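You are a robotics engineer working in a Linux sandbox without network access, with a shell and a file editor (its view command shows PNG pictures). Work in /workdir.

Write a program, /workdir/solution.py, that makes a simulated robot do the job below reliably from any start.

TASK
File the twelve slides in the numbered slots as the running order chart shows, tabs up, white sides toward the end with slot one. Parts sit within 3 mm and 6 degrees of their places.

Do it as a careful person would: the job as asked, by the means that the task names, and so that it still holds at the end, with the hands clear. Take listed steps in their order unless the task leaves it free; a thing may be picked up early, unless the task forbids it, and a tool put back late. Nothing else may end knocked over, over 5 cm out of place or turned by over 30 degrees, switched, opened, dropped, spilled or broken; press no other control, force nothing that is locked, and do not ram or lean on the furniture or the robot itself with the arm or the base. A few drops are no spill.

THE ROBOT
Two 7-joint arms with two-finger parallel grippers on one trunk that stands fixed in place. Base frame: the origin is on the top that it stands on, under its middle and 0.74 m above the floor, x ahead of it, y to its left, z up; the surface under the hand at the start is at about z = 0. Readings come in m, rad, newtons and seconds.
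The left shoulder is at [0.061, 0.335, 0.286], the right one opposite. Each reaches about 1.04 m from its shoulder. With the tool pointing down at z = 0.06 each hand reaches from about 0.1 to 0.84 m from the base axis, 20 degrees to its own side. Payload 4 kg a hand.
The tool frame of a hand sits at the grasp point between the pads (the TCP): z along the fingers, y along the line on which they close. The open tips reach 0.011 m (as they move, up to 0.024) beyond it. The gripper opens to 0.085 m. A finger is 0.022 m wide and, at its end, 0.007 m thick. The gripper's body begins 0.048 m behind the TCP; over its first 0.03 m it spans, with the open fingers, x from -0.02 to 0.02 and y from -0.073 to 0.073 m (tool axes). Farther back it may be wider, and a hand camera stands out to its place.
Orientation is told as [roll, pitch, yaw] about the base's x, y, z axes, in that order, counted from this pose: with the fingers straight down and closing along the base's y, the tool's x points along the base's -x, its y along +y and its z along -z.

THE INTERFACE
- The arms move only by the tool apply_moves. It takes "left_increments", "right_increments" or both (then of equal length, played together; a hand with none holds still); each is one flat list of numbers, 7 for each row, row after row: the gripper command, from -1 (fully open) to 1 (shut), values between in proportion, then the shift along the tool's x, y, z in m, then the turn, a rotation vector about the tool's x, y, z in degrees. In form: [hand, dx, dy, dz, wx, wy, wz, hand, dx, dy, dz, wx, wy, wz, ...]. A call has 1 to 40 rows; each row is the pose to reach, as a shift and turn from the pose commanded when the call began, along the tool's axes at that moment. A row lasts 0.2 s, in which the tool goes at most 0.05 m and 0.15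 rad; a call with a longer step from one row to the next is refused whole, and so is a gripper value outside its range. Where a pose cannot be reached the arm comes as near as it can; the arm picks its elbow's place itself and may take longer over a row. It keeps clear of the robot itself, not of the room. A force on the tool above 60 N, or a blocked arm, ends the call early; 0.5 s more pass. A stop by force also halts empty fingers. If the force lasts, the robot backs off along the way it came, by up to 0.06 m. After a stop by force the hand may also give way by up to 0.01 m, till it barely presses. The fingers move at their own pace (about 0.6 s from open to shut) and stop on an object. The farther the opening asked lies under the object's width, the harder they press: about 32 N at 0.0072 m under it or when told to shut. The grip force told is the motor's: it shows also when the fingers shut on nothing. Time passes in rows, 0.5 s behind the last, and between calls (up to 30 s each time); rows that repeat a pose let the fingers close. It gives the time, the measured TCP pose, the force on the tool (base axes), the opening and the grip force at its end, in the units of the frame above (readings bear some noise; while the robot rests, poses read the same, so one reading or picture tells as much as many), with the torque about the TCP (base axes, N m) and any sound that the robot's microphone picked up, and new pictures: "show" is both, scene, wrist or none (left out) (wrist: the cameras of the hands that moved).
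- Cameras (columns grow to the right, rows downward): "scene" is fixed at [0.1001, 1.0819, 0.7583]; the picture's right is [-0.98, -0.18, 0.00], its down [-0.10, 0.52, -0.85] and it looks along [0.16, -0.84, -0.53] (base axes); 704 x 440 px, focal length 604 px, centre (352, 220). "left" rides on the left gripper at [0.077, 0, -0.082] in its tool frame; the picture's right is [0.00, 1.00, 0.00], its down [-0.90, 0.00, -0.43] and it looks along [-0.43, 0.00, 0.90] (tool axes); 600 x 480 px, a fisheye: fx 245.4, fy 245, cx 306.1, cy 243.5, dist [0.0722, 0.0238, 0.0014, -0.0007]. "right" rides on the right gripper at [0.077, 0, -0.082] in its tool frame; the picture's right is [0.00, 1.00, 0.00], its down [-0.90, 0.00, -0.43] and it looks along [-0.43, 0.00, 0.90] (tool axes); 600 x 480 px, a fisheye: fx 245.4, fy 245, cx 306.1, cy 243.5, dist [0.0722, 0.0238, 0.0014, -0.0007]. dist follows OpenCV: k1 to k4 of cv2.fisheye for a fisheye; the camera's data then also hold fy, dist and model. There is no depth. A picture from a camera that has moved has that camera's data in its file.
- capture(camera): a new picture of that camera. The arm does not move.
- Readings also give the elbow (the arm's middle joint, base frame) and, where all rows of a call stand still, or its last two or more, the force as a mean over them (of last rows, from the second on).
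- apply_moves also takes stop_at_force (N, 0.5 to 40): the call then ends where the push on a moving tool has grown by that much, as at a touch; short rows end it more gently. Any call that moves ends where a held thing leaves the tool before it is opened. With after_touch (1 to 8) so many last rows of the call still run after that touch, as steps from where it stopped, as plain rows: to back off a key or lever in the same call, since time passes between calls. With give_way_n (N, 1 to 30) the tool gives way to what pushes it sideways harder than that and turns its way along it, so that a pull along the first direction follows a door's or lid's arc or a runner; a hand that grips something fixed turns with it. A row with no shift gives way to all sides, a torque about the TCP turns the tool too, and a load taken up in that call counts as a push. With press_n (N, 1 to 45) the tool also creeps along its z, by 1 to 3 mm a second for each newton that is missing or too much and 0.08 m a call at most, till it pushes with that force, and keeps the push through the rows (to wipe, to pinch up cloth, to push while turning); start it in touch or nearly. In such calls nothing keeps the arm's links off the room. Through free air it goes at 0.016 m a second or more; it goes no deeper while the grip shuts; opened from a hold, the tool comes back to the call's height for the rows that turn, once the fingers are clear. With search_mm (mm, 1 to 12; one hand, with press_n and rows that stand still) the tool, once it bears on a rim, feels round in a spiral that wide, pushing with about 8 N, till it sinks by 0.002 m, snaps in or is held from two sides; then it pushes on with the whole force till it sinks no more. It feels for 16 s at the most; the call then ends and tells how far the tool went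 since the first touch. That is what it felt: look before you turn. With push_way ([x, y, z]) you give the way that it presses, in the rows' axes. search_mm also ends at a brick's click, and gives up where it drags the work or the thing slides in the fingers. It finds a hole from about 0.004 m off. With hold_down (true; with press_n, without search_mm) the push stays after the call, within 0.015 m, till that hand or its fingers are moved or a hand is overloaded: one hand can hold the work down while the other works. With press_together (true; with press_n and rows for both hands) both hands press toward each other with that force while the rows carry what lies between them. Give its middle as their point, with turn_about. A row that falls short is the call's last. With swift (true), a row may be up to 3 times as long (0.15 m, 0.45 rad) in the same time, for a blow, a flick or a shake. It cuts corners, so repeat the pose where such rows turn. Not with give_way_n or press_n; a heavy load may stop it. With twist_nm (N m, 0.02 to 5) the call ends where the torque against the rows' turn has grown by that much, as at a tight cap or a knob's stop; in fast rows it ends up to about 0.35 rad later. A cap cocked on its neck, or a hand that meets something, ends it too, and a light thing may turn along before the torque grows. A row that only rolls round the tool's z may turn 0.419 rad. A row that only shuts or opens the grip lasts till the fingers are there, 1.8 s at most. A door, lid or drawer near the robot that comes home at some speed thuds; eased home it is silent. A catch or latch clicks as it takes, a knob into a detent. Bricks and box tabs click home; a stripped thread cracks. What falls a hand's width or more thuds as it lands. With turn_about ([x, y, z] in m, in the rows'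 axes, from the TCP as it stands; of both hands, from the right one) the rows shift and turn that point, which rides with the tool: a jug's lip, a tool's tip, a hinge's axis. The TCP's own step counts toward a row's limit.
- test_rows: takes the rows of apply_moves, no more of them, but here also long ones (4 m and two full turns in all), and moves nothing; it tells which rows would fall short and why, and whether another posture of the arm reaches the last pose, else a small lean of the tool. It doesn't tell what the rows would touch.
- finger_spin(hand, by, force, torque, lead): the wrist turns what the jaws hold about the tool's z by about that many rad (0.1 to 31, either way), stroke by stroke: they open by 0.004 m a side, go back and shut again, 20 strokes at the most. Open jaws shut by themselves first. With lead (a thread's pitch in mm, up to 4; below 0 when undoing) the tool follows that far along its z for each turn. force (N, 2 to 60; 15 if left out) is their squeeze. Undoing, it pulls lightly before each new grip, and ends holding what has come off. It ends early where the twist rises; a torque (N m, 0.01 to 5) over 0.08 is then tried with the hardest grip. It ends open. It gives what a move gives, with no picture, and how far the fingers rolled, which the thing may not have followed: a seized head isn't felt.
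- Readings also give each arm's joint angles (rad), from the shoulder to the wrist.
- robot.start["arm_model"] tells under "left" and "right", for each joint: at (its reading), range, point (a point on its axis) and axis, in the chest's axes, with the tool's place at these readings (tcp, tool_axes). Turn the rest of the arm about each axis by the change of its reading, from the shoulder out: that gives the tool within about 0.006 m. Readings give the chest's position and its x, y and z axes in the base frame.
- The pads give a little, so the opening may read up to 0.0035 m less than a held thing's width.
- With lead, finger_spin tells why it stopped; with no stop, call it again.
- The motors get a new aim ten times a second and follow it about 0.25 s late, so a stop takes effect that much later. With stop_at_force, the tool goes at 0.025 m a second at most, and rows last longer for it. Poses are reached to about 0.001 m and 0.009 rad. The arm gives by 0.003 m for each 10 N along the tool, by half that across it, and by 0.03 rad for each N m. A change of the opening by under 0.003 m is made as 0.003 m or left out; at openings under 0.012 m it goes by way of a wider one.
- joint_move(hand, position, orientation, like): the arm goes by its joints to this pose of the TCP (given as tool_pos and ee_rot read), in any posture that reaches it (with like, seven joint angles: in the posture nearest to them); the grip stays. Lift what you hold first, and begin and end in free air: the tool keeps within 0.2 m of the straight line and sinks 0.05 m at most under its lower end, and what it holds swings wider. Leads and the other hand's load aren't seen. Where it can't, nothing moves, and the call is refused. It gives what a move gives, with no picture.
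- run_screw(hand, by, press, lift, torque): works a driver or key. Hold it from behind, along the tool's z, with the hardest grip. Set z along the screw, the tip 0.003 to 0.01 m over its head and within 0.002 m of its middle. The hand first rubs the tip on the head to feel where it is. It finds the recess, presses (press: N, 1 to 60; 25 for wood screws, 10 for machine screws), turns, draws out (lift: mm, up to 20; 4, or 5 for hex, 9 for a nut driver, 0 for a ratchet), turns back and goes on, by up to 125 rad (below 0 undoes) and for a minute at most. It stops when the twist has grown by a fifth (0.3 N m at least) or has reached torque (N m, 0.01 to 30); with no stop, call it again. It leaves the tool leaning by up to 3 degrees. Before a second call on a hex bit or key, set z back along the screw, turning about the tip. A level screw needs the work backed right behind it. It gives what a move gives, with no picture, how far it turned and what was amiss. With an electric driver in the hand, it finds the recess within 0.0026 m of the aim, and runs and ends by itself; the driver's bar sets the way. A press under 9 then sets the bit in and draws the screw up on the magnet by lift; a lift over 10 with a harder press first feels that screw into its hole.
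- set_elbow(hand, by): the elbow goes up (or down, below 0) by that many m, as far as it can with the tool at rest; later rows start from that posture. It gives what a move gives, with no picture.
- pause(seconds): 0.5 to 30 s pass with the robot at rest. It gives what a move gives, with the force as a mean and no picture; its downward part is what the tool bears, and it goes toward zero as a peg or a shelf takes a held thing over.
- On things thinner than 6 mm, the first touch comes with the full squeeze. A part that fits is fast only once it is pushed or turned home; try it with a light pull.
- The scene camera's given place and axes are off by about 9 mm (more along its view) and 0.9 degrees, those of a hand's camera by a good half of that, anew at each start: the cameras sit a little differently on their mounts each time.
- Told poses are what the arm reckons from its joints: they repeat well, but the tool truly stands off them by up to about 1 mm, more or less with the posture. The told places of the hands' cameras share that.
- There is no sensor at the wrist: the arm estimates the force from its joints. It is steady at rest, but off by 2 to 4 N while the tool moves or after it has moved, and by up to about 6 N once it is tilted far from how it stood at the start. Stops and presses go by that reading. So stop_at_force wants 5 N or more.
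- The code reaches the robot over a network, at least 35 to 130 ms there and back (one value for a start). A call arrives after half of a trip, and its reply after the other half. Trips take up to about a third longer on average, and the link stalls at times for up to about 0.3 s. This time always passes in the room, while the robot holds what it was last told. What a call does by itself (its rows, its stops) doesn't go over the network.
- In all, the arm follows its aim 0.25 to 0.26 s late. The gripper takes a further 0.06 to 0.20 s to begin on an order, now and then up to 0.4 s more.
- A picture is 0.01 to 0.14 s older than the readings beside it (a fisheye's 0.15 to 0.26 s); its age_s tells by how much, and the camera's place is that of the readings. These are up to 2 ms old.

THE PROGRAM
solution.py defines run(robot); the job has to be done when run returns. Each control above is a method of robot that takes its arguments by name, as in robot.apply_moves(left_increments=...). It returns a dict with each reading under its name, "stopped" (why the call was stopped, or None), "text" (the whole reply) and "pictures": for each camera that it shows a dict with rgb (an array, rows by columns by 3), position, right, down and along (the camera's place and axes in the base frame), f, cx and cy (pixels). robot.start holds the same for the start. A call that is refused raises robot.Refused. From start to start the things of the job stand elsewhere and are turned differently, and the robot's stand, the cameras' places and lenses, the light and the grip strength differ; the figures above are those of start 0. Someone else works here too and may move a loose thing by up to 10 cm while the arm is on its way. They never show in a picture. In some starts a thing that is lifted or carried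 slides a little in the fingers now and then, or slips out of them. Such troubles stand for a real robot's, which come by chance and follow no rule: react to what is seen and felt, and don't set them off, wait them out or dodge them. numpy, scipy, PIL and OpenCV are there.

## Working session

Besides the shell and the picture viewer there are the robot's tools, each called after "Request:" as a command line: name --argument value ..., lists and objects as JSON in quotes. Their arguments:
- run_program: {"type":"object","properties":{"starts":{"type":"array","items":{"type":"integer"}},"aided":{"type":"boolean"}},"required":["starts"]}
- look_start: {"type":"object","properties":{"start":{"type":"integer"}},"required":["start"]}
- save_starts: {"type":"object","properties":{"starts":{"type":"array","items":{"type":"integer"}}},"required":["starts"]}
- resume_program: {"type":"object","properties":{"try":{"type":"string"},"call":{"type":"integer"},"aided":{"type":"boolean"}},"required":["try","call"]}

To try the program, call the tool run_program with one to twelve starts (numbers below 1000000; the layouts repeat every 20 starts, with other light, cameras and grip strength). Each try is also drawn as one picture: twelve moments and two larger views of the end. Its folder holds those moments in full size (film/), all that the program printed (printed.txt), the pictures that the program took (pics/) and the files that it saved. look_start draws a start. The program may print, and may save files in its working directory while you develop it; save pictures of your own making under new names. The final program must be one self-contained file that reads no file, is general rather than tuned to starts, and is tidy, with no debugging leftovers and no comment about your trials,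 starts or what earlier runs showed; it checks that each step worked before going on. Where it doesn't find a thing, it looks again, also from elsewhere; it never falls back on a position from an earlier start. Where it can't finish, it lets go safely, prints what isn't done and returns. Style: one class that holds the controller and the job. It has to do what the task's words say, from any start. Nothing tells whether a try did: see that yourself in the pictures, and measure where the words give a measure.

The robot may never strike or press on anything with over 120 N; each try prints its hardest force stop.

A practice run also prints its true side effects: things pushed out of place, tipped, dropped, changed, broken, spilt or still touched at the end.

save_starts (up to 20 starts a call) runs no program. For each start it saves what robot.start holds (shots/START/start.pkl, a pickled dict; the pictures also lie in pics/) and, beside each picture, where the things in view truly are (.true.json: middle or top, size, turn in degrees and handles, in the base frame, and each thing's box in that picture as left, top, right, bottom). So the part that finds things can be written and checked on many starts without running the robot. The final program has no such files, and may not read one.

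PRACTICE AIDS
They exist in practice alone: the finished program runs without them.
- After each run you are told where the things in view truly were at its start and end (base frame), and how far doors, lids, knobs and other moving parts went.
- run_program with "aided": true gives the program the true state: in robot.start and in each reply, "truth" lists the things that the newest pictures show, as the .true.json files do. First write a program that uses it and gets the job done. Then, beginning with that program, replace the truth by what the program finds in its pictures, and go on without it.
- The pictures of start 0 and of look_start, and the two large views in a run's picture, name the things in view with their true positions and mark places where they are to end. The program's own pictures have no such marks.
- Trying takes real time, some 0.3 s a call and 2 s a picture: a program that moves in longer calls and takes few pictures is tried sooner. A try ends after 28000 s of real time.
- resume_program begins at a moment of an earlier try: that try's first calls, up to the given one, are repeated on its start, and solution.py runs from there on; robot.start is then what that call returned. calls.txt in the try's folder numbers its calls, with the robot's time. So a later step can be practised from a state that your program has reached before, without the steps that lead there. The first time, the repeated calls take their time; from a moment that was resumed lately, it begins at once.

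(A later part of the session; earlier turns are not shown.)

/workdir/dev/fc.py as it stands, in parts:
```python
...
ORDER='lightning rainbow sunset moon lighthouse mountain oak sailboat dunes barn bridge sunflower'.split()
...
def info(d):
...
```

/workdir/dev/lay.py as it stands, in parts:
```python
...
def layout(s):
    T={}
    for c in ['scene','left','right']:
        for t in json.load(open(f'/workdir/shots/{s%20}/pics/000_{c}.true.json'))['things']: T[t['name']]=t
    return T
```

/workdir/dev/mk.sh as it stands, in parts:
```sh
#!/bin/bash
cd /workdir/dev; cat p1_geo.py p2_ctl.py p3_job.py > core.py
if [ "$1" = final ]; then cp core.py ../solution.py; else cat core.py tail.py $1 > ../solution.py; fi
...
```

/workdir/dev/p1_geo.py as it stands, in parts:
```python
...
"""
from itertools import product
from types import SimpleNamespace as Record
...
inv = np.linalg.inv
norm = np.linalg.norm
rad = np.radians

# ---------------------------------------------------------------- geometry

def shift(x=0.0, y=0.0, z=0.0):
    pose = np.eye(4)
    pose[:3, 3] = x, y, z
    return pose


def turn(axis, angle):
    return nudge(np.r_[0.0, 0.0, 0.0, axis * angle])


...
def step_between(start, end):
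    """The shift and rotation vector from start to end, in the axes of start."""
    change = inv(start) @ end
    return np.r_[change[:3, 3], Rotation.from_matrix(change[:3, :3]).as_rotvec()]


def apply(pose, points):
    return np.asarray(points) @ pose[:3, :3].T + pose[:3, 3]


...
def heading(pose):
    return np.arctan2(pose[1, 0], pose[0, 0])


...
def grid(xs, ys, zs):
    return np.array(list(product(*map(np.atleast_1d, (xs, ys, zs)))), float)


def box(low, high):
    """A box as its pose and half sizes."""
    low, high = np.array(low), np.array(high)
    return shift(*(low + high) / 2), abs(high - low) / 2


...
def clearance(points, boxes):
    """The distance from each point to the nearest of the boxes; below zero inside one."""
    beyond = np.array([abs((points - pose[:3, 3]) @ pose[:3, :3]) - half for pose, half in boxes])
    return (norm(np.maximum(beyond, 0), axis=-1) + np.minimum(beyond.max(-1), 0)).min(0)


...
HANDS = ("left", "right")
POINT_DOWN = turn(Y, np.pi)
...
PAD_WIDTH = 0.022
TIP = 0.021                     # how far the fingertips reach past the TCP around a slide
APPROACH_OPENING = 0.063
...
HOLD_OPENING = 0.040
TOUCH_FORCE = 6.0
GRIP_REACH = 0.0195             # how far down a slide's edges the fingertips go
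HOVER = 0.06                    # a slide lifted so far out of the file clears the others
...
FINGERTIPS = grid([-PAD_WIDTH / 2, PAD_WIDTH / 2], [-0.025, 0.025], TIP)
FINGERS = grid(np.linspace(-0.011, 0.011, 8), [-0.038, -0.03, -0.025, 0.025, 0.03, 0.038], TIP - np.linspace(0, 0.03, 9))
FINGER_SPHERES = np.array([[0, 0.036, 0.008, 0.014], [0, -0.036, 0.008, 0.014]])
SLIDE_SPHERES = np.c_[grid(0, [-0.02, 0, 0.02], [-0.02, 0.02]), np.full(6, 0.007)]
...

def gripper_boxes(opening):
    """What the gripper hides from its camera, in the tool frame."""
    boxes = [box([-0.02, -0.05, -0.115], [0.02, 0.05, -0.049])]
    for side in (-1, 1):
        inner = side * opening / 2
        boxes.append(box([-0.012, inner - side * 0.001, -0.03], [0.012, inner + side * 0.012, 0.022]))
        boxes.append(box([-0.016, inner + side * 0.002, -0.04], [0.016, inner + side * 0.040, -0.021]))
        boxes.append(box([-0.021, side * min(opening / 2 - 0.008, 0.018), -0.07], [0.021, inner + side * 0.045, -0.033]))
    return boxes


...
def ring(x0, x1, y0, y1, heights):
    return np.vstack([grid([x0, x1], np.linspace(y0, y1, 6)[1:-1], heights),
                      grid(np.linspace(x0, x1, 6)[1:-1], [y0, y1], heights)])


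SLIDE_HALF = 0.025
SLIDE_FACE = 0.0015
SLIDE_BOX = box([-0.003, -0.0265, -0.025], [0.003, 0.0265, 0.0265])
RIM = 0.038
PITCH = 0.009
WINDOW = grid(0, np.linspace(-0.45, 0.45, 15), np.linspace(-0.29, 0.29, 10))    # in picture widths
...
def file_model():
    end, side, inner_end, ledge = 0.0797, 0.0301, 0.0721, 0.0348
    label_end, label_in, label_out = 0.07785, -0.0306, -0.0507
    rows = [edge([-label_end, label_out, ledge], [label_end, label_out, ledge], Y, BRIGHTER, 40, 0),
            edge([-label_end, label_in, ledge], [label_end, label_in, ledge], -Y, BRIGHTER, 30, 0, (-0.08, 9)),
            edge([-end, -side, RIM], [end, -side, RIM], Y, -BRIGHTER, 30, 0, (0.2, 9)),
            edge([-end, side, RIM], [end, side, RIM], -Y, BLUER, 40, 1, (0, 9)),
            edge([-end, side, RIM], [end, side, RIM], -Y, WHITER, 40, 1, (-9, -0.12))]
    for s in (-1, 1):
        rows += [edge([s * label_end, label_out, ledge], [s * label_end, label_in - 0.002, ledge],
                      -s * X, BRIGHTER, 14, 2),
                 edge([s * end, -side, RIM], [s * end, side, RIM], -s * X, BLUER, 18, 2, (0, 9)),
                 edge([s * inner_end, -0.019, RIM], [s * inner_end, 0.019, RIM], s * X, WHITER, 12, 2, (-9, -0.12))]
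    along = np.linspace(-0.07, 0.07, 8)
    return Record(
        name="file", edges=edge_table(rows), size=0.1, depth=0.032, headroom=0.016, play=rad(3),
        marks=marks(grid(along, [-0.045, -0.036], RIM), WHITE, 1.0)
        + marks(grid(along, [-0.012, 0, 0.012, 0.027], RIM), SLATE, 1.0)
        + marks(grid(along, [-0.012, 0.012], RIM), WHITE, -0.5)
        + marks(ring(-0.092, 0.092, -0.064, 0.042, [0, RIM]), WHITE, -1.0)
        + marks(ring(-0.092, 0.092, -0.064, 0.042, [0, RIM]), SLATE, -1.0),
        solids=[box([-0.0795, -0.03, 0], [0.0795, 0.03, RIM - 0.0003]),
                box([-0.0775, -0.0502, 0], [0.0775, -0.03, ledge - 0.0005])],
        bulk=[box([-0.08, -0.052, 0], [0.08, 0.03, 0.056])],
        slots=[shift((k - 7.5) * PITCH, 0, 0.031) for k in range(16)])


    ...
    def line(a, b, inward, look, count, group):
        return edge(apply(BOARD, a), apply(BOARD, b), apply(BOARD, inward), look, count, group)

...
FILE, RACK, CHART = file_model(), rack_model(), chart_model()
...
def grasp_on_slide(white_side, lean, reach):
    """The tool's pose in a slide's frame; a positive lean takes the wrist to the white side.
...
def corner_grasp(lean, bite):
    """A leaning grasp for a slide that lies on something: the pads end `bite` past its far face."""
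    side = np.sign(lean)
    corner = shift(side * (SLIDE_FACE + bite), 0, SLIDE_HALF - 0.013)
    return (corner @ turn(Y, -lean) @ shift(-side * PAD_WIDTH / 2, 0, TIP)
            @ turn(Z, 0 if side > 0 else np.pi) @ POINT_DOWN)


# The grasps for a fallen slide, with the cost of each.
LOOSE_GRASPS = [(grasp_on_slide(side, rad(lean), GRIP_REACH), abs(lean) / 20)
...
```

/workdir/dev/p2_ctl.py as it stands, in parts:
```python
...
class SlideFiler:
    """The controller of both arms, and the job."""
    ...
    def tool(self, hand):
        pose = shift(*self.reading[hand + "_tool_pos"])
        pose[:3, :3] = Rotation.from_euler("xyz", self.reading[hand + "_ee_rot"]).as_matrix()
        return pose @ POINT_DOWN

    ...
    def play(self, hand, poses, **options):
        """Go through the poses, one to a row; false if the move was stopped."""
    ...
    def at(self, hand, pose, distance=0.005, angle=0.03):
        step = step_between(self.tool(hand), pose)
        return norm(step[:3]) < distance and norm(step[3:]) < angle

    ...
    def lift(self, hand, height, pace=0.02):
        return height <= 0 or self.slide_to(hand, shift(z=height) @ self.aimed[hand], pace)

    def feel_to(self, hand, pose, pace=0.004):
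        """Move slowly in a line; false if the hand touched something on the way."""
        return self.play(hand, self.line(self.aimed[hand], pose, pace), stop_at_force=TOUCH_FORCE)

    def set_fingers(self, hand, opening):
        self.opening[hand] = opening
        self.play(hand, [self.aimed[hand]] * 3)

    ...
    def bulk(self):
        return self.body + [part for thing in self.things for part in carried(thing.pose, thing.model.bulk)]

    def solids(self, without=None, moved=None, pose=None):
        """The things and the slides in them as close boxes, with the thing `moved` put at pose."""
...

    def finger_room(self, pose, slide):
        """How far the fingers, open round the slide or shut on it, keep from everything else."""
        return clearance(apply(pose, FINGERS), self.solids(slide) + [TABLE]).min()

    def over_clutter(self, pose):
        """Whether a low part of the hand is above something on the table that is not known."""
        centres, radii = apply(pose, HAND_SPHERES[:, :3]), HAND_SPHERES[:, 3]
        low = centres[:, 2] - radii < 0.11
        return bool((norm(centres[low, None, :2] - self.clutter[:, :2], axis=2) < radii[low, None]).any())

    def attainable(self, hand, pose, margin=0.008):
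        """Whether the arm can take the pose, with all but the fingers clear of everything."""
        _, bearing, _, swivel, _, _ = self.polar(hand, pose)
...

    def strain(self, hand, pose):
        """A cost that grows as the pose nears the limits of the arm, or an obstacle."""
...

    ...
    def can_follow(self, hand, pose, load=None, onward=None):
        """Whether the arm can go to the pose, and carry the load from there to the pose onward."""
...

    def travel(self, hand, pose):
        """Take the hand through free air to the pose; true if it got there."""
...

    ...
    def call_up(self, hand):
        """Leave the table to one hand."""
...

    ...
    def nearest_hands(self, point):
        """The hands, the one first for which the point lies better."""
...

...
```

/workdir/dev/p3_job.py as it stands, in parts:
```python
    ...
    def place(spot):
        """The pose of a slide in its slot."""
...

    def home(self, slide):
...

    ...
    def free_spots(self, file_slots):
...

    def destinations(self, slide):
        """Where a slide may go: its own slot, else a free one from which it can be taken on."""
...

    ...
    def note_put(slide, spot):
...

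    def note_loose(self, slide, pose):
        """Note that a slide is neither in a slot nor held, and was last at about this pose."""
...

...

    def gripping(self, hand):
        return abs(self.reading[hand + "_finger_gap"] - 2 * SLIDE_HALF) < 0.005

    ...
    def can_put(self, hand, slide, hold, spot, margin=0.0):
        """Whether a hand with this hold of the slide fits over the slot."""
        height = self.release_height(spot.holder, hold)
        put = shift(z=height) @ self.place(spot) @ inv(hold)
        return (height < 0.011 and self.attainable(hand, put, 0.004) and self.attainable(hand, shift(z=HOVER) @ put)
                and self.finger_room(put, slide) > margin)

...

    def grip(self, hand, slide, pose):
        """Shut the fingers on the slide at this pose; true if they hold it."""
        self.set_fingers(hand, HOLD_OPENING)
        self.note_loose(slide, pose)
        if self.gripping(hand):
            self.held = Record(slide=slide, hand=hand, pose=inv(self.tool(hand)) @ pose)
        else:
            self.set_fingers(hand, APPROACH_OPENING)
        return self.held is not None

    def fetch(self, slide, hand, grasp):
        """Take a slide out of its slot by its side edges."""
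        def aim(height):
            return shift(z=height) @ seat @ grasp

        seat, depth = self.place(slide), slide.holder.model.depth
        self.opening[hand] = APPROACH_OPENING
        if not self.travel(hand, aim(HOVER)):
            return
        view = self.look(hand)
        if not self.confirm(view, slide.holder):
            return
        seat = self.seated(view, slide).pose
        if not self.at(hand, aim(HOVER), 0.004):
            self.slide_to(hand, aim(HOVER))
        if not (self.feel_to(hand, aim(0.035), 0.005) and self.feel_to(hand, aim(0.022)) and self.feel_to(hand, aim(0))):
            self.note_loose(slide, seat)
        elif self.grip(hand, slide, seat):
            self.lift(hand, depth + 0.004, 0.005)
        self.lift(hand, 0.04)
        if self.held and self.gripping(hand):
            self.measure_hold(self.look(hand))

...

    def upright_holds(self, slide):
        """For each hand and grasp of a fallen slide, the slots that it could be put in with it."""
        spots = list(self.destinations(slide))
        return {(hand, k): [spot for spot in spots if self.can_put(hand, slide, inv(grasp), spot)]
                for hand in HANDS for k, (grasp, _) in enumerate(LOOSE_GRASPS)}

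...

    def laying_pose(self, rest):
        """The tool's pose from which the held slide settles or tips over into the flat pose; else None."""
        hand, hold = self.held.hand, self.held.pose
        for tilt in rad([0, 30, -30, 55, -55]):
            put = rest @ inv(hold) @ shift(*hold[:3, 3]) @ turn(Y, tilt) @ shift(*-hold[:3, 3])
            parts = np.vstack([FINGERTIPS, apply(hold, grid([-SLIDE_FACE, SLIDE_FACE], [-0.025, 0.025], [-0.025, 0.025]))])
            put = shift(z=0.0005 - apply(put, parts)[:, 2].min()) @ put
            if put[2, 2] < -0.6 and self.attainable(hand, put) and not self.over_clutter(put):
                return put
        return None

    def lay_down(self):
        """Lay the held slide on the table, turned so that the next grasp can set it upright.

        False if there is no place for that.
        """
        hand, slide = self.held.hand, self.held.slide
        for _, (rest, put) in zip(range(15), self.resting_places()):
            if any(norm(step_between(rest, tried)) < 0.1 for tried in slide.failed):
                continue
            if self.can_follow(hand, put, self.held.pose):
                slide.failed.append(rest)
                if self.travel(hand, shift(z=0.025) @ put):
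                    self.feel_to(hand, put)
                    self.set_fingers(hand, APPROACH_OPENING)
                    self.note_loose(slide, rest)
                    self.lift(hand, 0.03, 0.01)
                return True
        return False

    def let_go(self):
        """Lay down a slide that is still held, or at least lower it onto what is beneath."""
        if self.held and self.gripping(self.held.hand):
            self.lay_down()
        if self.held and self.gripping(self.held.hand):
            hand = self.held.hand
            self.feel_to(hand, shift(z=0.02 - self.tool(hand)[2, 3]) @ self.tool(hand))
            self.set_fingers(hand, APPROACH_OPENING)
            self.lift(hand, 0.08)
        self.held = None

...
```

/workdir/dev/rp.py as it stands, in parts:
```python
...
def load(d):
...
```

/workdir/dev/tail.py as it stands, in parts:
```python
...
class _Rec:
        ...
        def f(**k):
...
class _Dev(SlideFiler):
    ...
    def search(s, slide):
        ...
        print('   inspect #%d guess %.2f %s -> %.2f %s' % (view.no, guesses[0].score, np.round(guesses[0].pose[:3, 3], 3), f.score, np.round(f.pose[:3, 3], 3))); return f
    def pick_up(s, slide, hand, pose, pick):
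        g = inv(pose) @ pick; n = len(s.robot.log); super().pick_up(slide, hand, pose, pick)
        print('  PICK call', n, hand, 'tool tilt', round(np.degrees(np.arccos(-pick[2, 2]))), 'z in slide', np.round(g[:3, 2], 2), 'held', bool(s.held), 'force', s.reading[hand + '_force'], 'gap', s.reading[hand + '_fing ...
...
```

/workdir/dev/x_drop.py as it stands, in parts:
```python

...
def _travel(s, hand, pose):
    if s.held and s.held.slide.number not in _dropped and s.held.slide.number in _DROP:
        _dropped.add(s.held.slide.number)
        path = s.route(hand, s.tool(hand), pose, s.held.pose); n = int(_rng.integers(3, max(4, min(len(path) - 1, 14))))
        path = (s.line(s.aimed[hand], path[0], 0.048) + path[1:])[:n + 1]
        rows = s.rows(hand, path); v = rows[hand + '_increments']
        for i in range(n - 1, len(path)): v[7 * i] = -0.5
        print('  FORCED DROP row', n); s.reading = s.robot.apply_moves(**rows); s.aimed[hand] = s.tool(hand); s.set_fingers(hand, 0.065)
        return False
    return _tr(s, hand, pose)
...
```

View /tmp/m.png

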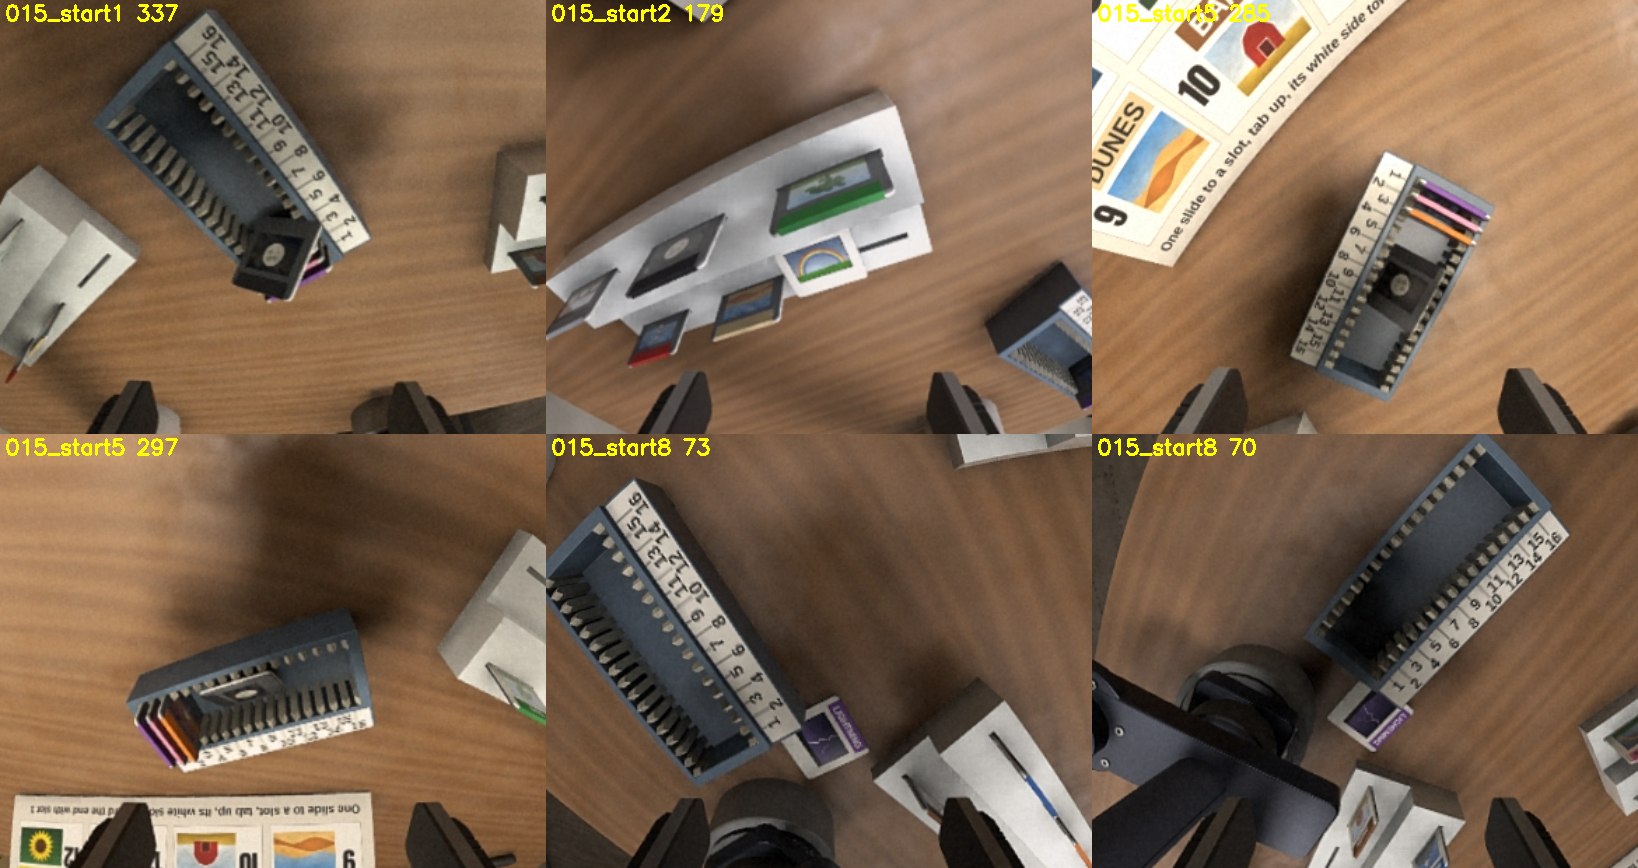

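```bash
cd /workdir/dev; cp p1_geo.py p2_ctl.py p3_job.py old/ ; cat > ed.py <<'E'
def sub(s,a,b):
    assert s.count(a)==1,(s.count(a),a); return s.replace(a,b)
def block(s,a,b,new):
    assert s.count(a)==1,(s.count(a),a); i=s.index(a); j=s.index(b,i); return s[:i]+new+s[j:]
class F:
    def __init__(s,n): s.n=n
    def __enter__(s): s.t=open(s.n).read(); return s
    def __exit__(s,e,*a):
        if e is None: open(s.n,'w').write(s.t)
    def sub(s,a,b): s.t=sub(s.t,a,b)
    def block(s,a,b,n): s.t=block(s.t,a,b,n)
E
python3 - <<'E'
from ed import *
with F('p1_geo.py') as f:
    f.sub('''        solids=[box([-0.0795, -0.03, 0], [0.0795, 0.03, RIM - 0.0003]),
                box([-0.0775, -0.0502, 0], [0.0775, -0.03, ledge - 0.0005])],
''','''        solids=[box([-0.0795, -0.03, 0], [0.0795, 0.03, 0.0055]),
                box([-0.0775, -0.0502, 0], [0.0775, -0.03, ledge - 0.0005])]
        + [box([-0.0795, s * 0.0195, 0], [0.0795, s * 0.03, RIM - 0.0003]) for s in (-1, 1)]
        + [box([s * 0.0725, -0.03, 0], [s * 0.0795, 0.03, RIM - 0.0003]) for s in (-1, 1)],
''')
    f.block('# The grasps for a fallen slide','\n\n# -----------','''def lifting_grasp(eighth, along, lean, bite, spin):
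    """A grasp across two edges, or at an odd eighth of a turn two corners, that ends `bite` past their line."""
    return (turn(X, eighth * np.pi / 4) @ shift(z=along) @ turn(Y, -lean) @ shift(z=TIP - bite)
            @ turn(Z, spin) @ POINT_DOWN)


def loose_grasps():
    """The grasps for a fallen slide; the upright ones can take it straight to a slot."""
    near_top = [(grasp_on_slide(side, rad(lean), GRIP_REACH), abs(lean) / 20)
                for side, lean in product((True, False), (0, 19, -19))]
    near_top += [(corner_grasp(rad(side * lean), bite), 1.0 + (bite == 0))
                 for side, lean, bite in product((1, -1), (28, 35, 44, 55, 70, 90, 110), (0.005, 0))]
    grasps = [Record(pose=turn(X, quarter * np.pi / 2) @ pose, cost=cost, width=2 * SLIDE_HALF, upright=quarter == 0)
              for quarter, (pose, cost) in product(range(4), near_top)]
    leans = [(lean, 0.007) for lean in range(-90, 91, 30)] + [(-90, SLIDE_FACE), (90, SLIDE_FACE)]
    for eighth, (lean, bite), spin in product(range(8), leans, (0, np.pi)):
        corners = eighth % 2
        grasps += [Record(pose=lifting_grasp(eighth, along, rad(lean), bite, spin), upright=False,
                          cost=1.5 + 3 * corners, width=SLIDE_DIAGONAL if corners else 2 * SLIDE_HALF)
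                   for along in ([0] if corners else [0, 0.011])]
    return grasps


LOOSE_GRASPS = loose_grasps()
''')
    f.sub('SLIDE_FACE = 0.0015\n','SLIDE_FACE = 0.0015\nSLIDE_DIAGONAL = 0.068\n')
    f.sub('RIM = 0.038\n','SLIDE_OUTLINE = ring(-0.025, 0.025, -0.025, 0.025, 0)[:, ::-1]\nSLIDE_CORNERS = grid([-SLIDE_FACE, SLIDE_FACE], [-0.024, 0.024], [-0.024, 0.024])\nRIM = 0.038\n')
    f.sub('FINGERS = grid(np.linspace(-0.011, 0.011, 8), [-0.038, -0.03, -0.025, 0.025, 0.03, 0.038], TIP - np.linspace(0, 0.03, 9))\n','')
    f.sub('def gripper_boxes(opening):','''def finger_points(width):
    """The room that the fingers take, shut on a thing of this width or a little open round it."""
    across = width / 2 + np.array([0, 0.005, 0.013])
    return grid(np.linspace(-0.011, 0.011, 8), np.r_[across, -across], TIP - np.linspace(0, 0.03, 9))


def gripper_boxes(opening):''')
    f.sub("def finger_points(width):","@cache\ndef finger_points(width):")
    f.sub("from itertools import product","from functools import cache\nfrom itertools import product")
with F('p2_ctl.py') as f:
    f.sub('def finger_room(self, pose, slide):','def finger_room(self, pose, slide, width=2 * SLIDE_HALF):')
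    f.sub('apply(pose, FINGERS)','apply(pose, finger_points(width))')
with F('p3_job.py') as f:
    f.sub('''        return abs(self.reading[hand + "_finger_gap"] - 2 * SLIDE_HALF) < 0.005''','''        return abs(self.reading[hand + "_finger_gap"] - self.held.width) < 0.005''')
    f.sub('def gripping(self, hand):','def gripping(self):')
    f.sub('self.reading[hand + "_finger_gap"] - self.held.width','self.reading[self.held.hand + "_finger_gap"] - self.held.width')
    f.sub('return abs(self.reading[self.held.hand','return self.held and abs(self.reading[self.held.hand')
    f.block('    def grip(self, hand','    def fetch','''    def grip(self, hand, slide, pose, width=2 * SLIDE_HALF):
        """Shut the fingers on the slide at this pose; true if they hold it."""
        opening = self.opening[hand]
        self.set_fingers(hand, HOLD_OPENING)
        self.note_loose(slide, pose)
        self.held = Record(slide=slide, hand=hand, pose=inv(self.tool(hand)) @ pose, width=width)
        if not self.gripping():
            self.held = None
            self.set_fingers(hand, opening)
        return self.held is not None

''')
    f.t=f.t.replace('if self.held and self.gripping(hand):','if self.gripping():').replace('if self.held and self.gripping(self.held.hand):','if self.gripping():').replace('self.gripping(self.held.hand)','self.gripping()').replace('self.gripping(hand)','self.gripping()')
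    f.sub('return (height < 0.011 and self.attainable(hand, put, 0.004) and self.attainable(hand, shift(z=HOVER) @ put)\n                and self.finger_room','return (height < 0.011 and abs(put[2, 1]) < 0.15 and self.attainable(hand, put, 0.004)\n                and self.attainable(hand, shift(z=HOVER) @ put) and self.finger_room')
    f.block('    def upright_holds','    def laying_pose','''    def upright_ways(self, slide):
        """Each hand and upright grasp for a fallen slide, with the slots that it can be put in by them."""
        spots = list(self.destinations(slide))
        ways = [Record(hand=hand, grasp=grasp, spots=[spot for spot in spots if self.can_put(hand, slide, inv(grasp.pose), spot)])
                for hand, grasp in product(HANDS, LOOSE_GRASPS) if grasp.upright]
        for way in ways:
            way.cost = min((self.strain(way.hand, self.place(spot) @ way.grasp.pose) for spot in way.spots), default=0)
        return [way for way in ways if way.spots]

    def picking_cost(self, slide, pose, way):
        """How hard it is to pick up a slide at this pose in this way; infinite if it can't be done."""
        pick, width = pose @ way.grasp.pose, way.grasp.width
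        if (pick[2, 2] > -0.4 or abs(pick[2, 1]) > 0.7 or not self.attainable(way.hand, pick, 0.004)
                or self.over_clutter(pick) or self.finger_room(shift(z=0.003) @ pick, slide, width) < 0):
            return np.inf
        room = self.finger_room(shift(z=0.009) @ pick, slide, width)
        cost = way.cost + way.grasp.cost + self.strain(way.hand, pick) + max(0.006 - room, 0) / 0.001
        return cost + (0 if way.spots else 4 + 4 * pick[2, 2]) if room > 0.002 else np.inf

    def recover(self, slide):
        """Find a slide that got away; unless it stands in a slot, pick it up or else draw it into the open."""
        pose = slide.lies = self.search(slide)
        for spot in self.free_spots(range(len(FILE.slots))):
            step = step_between(self.place(spot), pose)
            if norm(step[:3]) < 0.005 and norm(step[3:]) < rad(12):
                return self.note_put(slide, spot)
        if pose[2, 3] < 0.006 and abs(pose[2, 0]) > 0.97:
            pose = shift(*pose[:2, 3], SLIDE_FACE) @ self.flat(pose[2, 0], np.arctan2(pose[1, 1], pose[0, 1]))
        ways = self.upright_ways(slide) + [Record(hand=hand, grasp=grasp, spots=[], cost=7)
                                           for hand, grasp in product(HANDS, LOOSE_GRASPS)]
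        costs = np.array([self.picking_cost(slide, pose, way) for way in ways])
        for way in [ways[k] for k in costs.argsort()[:30] if costs[k] < np.inf]:
            hand, pick = way.hand, pose @ way.grasp.pose
            if any(norm(step_between(pick, tried)) < 0.02 for tried in slide.failed):
                continue
            self.call_up(hand)
            onward = [self.place(spot) @ way.grasp.pose for spot in way.spots[:3]] or [None]
            if any(self.can_follow(hand, pick, inv(way.grasp.pose), put) for put in onward):
                return self.pick_up(slide, hand, pose, way.grasp)
        self.drag(slide, pose)

    @staticmethod
    def flat(up, yaw):
        """The turn of a slide that lies with its dark side up (above zero) or down, and its y at the yaw."""
        return turn(Z, yaw - np.pi / 2) @ turn(Y, -np.sign(up) * np.pi / 2)

    def pick_up(self, slide, hand, pose, grasp):
        """Come down square to the closing line, and grip with the fingertips on what is beneath."""
        pick = pose @ grasp.pose
        away = Z - pick[2, 1] * pick[:3, 1]
        self.opening[hand] = grasp.width + 0.01
        if self.travel(hand, shift(*0.045 * away) @ pick) and self.feel_to(hand, shift(*0.012 * away) @ pick, 0.005):
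            self.feel_to(hand, shift(*-0.001 * away) @ pick, 0.003)
        if not (self.at(hand, pick, 0.006, 0.05) and self.grip(hand, slide, pose, grasp.width)):
            slide.failed.append(pick)
        self.lift(hand, 0.04, 0.008)

    def drags(self, slide, pose):
        """Hands, poses of their shut fingertips on a slide, and shifts that draw it into the open; best first."""
        def merit(move):
            swept = np.concatenate([apply(pose, SLIDE_OUTLINE) + 0.003 * Z + part * move for part in (0.1, 0.3, 0.6, 1)])
            return min(clearance(pose[:3, 3] + move, self.bulk()), 0.08) + 5 * min(clearance(swept, self.solids()).min(), 0)

        moves = [apply(turn(Z, way), 0.07 * X) for way in rad(np.arange(0, 360, 15))]
        for move, lean, yaw, hand in product(sorted(moves, key=merit)[:-7:-1], rad([0, 20, -20, 40, -40]),
                                             rad(np.arange(0, 360, 30)), self.nearest_hands(pose[:3, 3])):
            press = turn(Z, yaw) @ turn(Y, lean) @ POINT_DOWN
            press[:3, 3] = pose[:3, 3] + SLIDE_FACE * Z - apply(press, [-np.sign(lean) * PAD_WIDTH / 2, 0, TIP + 0.003])
            if all(self.attainable(hand, along, 0.002) and self.finger_room(shift(z=0.003) @ along, slide, 0) > 0
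                   and not self.over_clutter(along) for along in (shift(*part * move) @ press for part in (0, 0.5, 1))):
                yield hand, press, move

    def drag(self, slide, pose):
        """Press the shut fingertips on a slide that can't be gripped where it lies, and draw it away."""
        for _, (hand, press, move) in zip(range(25), self.drags(slide, pose)):
            self.call_up(hand)
            if not any(norm(step_between(press, tried)) < 0.02 for tried in slide.failed) and self.can_follow(hand, press):
                slide.failed.append(press)
                self.opening[hand] = 0.0
                if self.travel(hand, shift(z=0.03) @ press) and not self.feel_to(hand, shift(z=-0.006) @ press):
                    start = self.aimed[hand]
                    self.play(hand, self.line(start, shift(*move) @ start, 0.004), press_n=TOUCH_FORCE + 2,
                              push_way=(-start[2, :3]).tolist())
                    slide.lies = shift(*move) @ pose
                return self.lift(hand, 0.04, 0.008)
        raise RuntimeError(f"slide {slide.number + 1} has fallen where it can't be picked up")

    def resting_places(self):
        """Flat poses on the bare table, nearest first, from which the held slide can be set upright."""
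        slide = self.held.slide
        ways = [way for way in self.upright_ways(slide) if way.cost + way.grasp.cost < 6]
        points = grid(np.arange(0.1, 0.6, 0.04), np.arange(-0.56, 0.57, 0.04), SLIDE_FACE)
        points = points[(clearance(points, self.bulk()) > 0.06)
                        & (norm(points[:, None] - self.clutter, axis=2).min(1, initial=1) > 0.06)]
        points = points[np.argsort(norm(points - self.tool(self.held.hand)[:3, 3], axis=1))]
        for limit, count in ((3.5, 25), (7, len(points))):
            for point, up, yaw in product(points[:count], (1, -1), rad(np.arange(0, 360, 30))):
                pose = shift(*point) @ self.flat(up, yaw)
                put = self.laying_pose(pose)
                if put is not None and any(self.picking_cost(slide, pose, way) < limit for way in ways):
                    yield pose, put

''')
    f.sub("apply(hold, grid([-SLIDE_FACE, SLIDE_FACE], [-0.025, 0.025], [-0.025, 0.025]))","apply(hold, SLIDE_CORNERS)")
    f.sub('''                    self.feel_to(hand, put)
                    self.set_fingers(hand, APPROACH_OPENING)''','''                    self.feel_to(hand, put)
                    self.set_fingers(hand, self.held.width + 0.013)''')
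    f.sub('''            self.set_fingers(hand, APPROACH_OPENING)
            self.lift(hand, 0.08)''','''            self.set_fingers(hand, self.held.width + 0.013)
            self.lift(hand, 0.08)''')
with F('tail.py') as f:
    f.sub("def pick_up(s, slide, hand, pose, pick):\n        g = inv(pose) @ pick; n = len(s.robot.log); super().pick_up(slide, hand, pose, pick)","def drag(s, slide, pose):\n        n = len(s.robot.log); super().drag(slide, pose); print('  DRAG call', n, 'to', np.round(slide.lies[:3, 3], 3))\n    def pick_up(s, slide, hand, pose, grasp):\n        g = grasp.pose; pick = pose @ g; n = len(s.robot.log); super().pick_up(slide, hand, pose, grasp)")
with F('x_drop.py') as f:
    f.sub("s.set_fingers(hand, 0.065)","s.set_fingers(hand, 0.065); s.set_fingers(hand, 0.04)")
E
./mk.sh x_drop.py
cat > mc.py <<'E'
import sys,pickle,time,numpy as np,devsol as N
from lay import *
from collections import Counter
def world(s,k):
    st=pickle.load(open(f'/workdir/shots/{s}/start.pkl','rb')); j=N.SlideFiler(N.Record(start=st)); T=layout(s)
    def P(t,dy): return N.shift(*t['centre'][:2])@N.turn(N.Z,np.radians(t['yaw']+dy))
    j.file=N.Record(model=N.FILE,pose=P(T['slide file'],0)@N.shift(y=0.0103),content={}); c=T['running order chart']
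    j.chart=N.Record(model=N.CHART,pose=P(c,90)@N.shift(x=-.079),content={}); S=[T[n+' slide'] for n in ORDER]
    for idx in ([1,8,4,6,3,10],[11,0,9,7,2,5]):
        m=np.mean([S[i]['centre'] for i in idx],0); r=N.Record(model=N.RACK,pose=N.shift(*m[:2])@N.turn(N.Z,np.radians(S[idx[0]]['yaw']+90)),content={}); j.racks.append(r)
        for slot,i in enumerate(idx): r.content[slot]=N.Record(holder=r,slot=slot,facing=np.eye(4),number=i,failed=[])
    j.things=[j.chart,*j.racks,j.file]; j.slides=sorted((x for r in j.racks for x in r.content.values()),key=lambda x:x.number); j.clutter=np.zeros((0,3))
    for x in j.slides[:k]: j.note_loose(x,None); j.note_put(x,j.home(x))
    return j
def options(j,x,pose):
    ways=j.upright_ways(x)+[N.Record(hand=h,grasp=g,spots=[],cost=7) for h in N.HANDS for g in N.LOOSE_GRASPS]
    c=np.array([j.picking_cost(x,pose,w) for w in ways]); return [(c[k],ways[k]) for k in c.argsort() if c[k]<np.inf]
if __name__=='__main__':
  rng=np.random.default_rng(0); C=Counter()
  for s in range(20):
    for _ in range(8):
        k=rng.integers(12); j=world(s,k); x=j.slides[k]; a=j.place(x)[:3,3]; b=j.place(j.home(x))[:3,3]; j.note_loose(x,None)
        while True:
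            p=a+(b-a)*rng.uniform()+rng.normal(0,.05,3); pose=N.shift(p[0],p[1],.0015)@j.flat(rng.choice([-1,1]),rng.uniform(0,7))
            if N.clearance(N.apply(pose,N.grid(0,np.linspace(-.025,.025,5),np.linspace(-.025,.025,5))),j.solids()).min()>0: break
        t=time.time(); O=options(j,x,pose); t=time.time()-t
        kind='none' if not O else 'direct' if O[0][1].spots else 'diag' if O[0][1].grasp.width>.06 else 'lift'
        if not O and next(j.drags(x,pose),None): kind='drag'
        C[kind]+=1
        if kind in('none','drag','diag'): print(s,k,p[:2].round(3),kind,len(O),round(t,1))
  print(C)
E
python3 - <<'E'
from mc import *
for s in (0,8):
    j=world(s,0); T=layout(s); print(j.file.pose[:2,3],np.degrees(N.heading(j.file.pose)),j.chart.pose[:2,3],[np.round(j.place(x)[:3,3]-T[ORDER[x.number]+' slide']['centre'],3).tolist() for x in j.slides[:3]])
from fc import *
for d in ('014_start0','014_start1'):
    V=info(d)[2]; print([(n,p[:2,3].round(3),round(np.degrees(N.heading(p)))) for n,p in list(V.values())[-1].things])
j=world(1,0); print(j.file.pose[:2,3],j.chart.pose[:2,3])
E
```

```text
[ 4.22788576e-01 -1.43519856e-04] -170.0 [0.58719244 0.09751076] [[-0.0, -0.0, 0.0], [-0.0, 0.0, 0.0], [0.0, 0.0, 0.0]]
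[0.05382681 0.15261127] 81.0 [0.48519244 0.07951076] [[0.0, 0.0, 0.0], [-0.001, 0.0, 0.0], [-0.0, -0.0, 0.0]]
[('chart', array([0.57 , 0.099]), -4), ('rack', array([ 0.342, -0.202]), 24), ('rack', array([0.256, 0.298]), 11), ('file', array([0.422, 0.   ]), -170)]
[('chart', array([ 0.528, -0.068]), 0), ('rack', array([ 0.305, -0.201]), 3), ('rack', array([0.315, 0.322]), 26), ('file', array([0.366, 0.1  ]), 23)]
[0.36697547 0.1004812 ] [ 0.546 -0.066]
```

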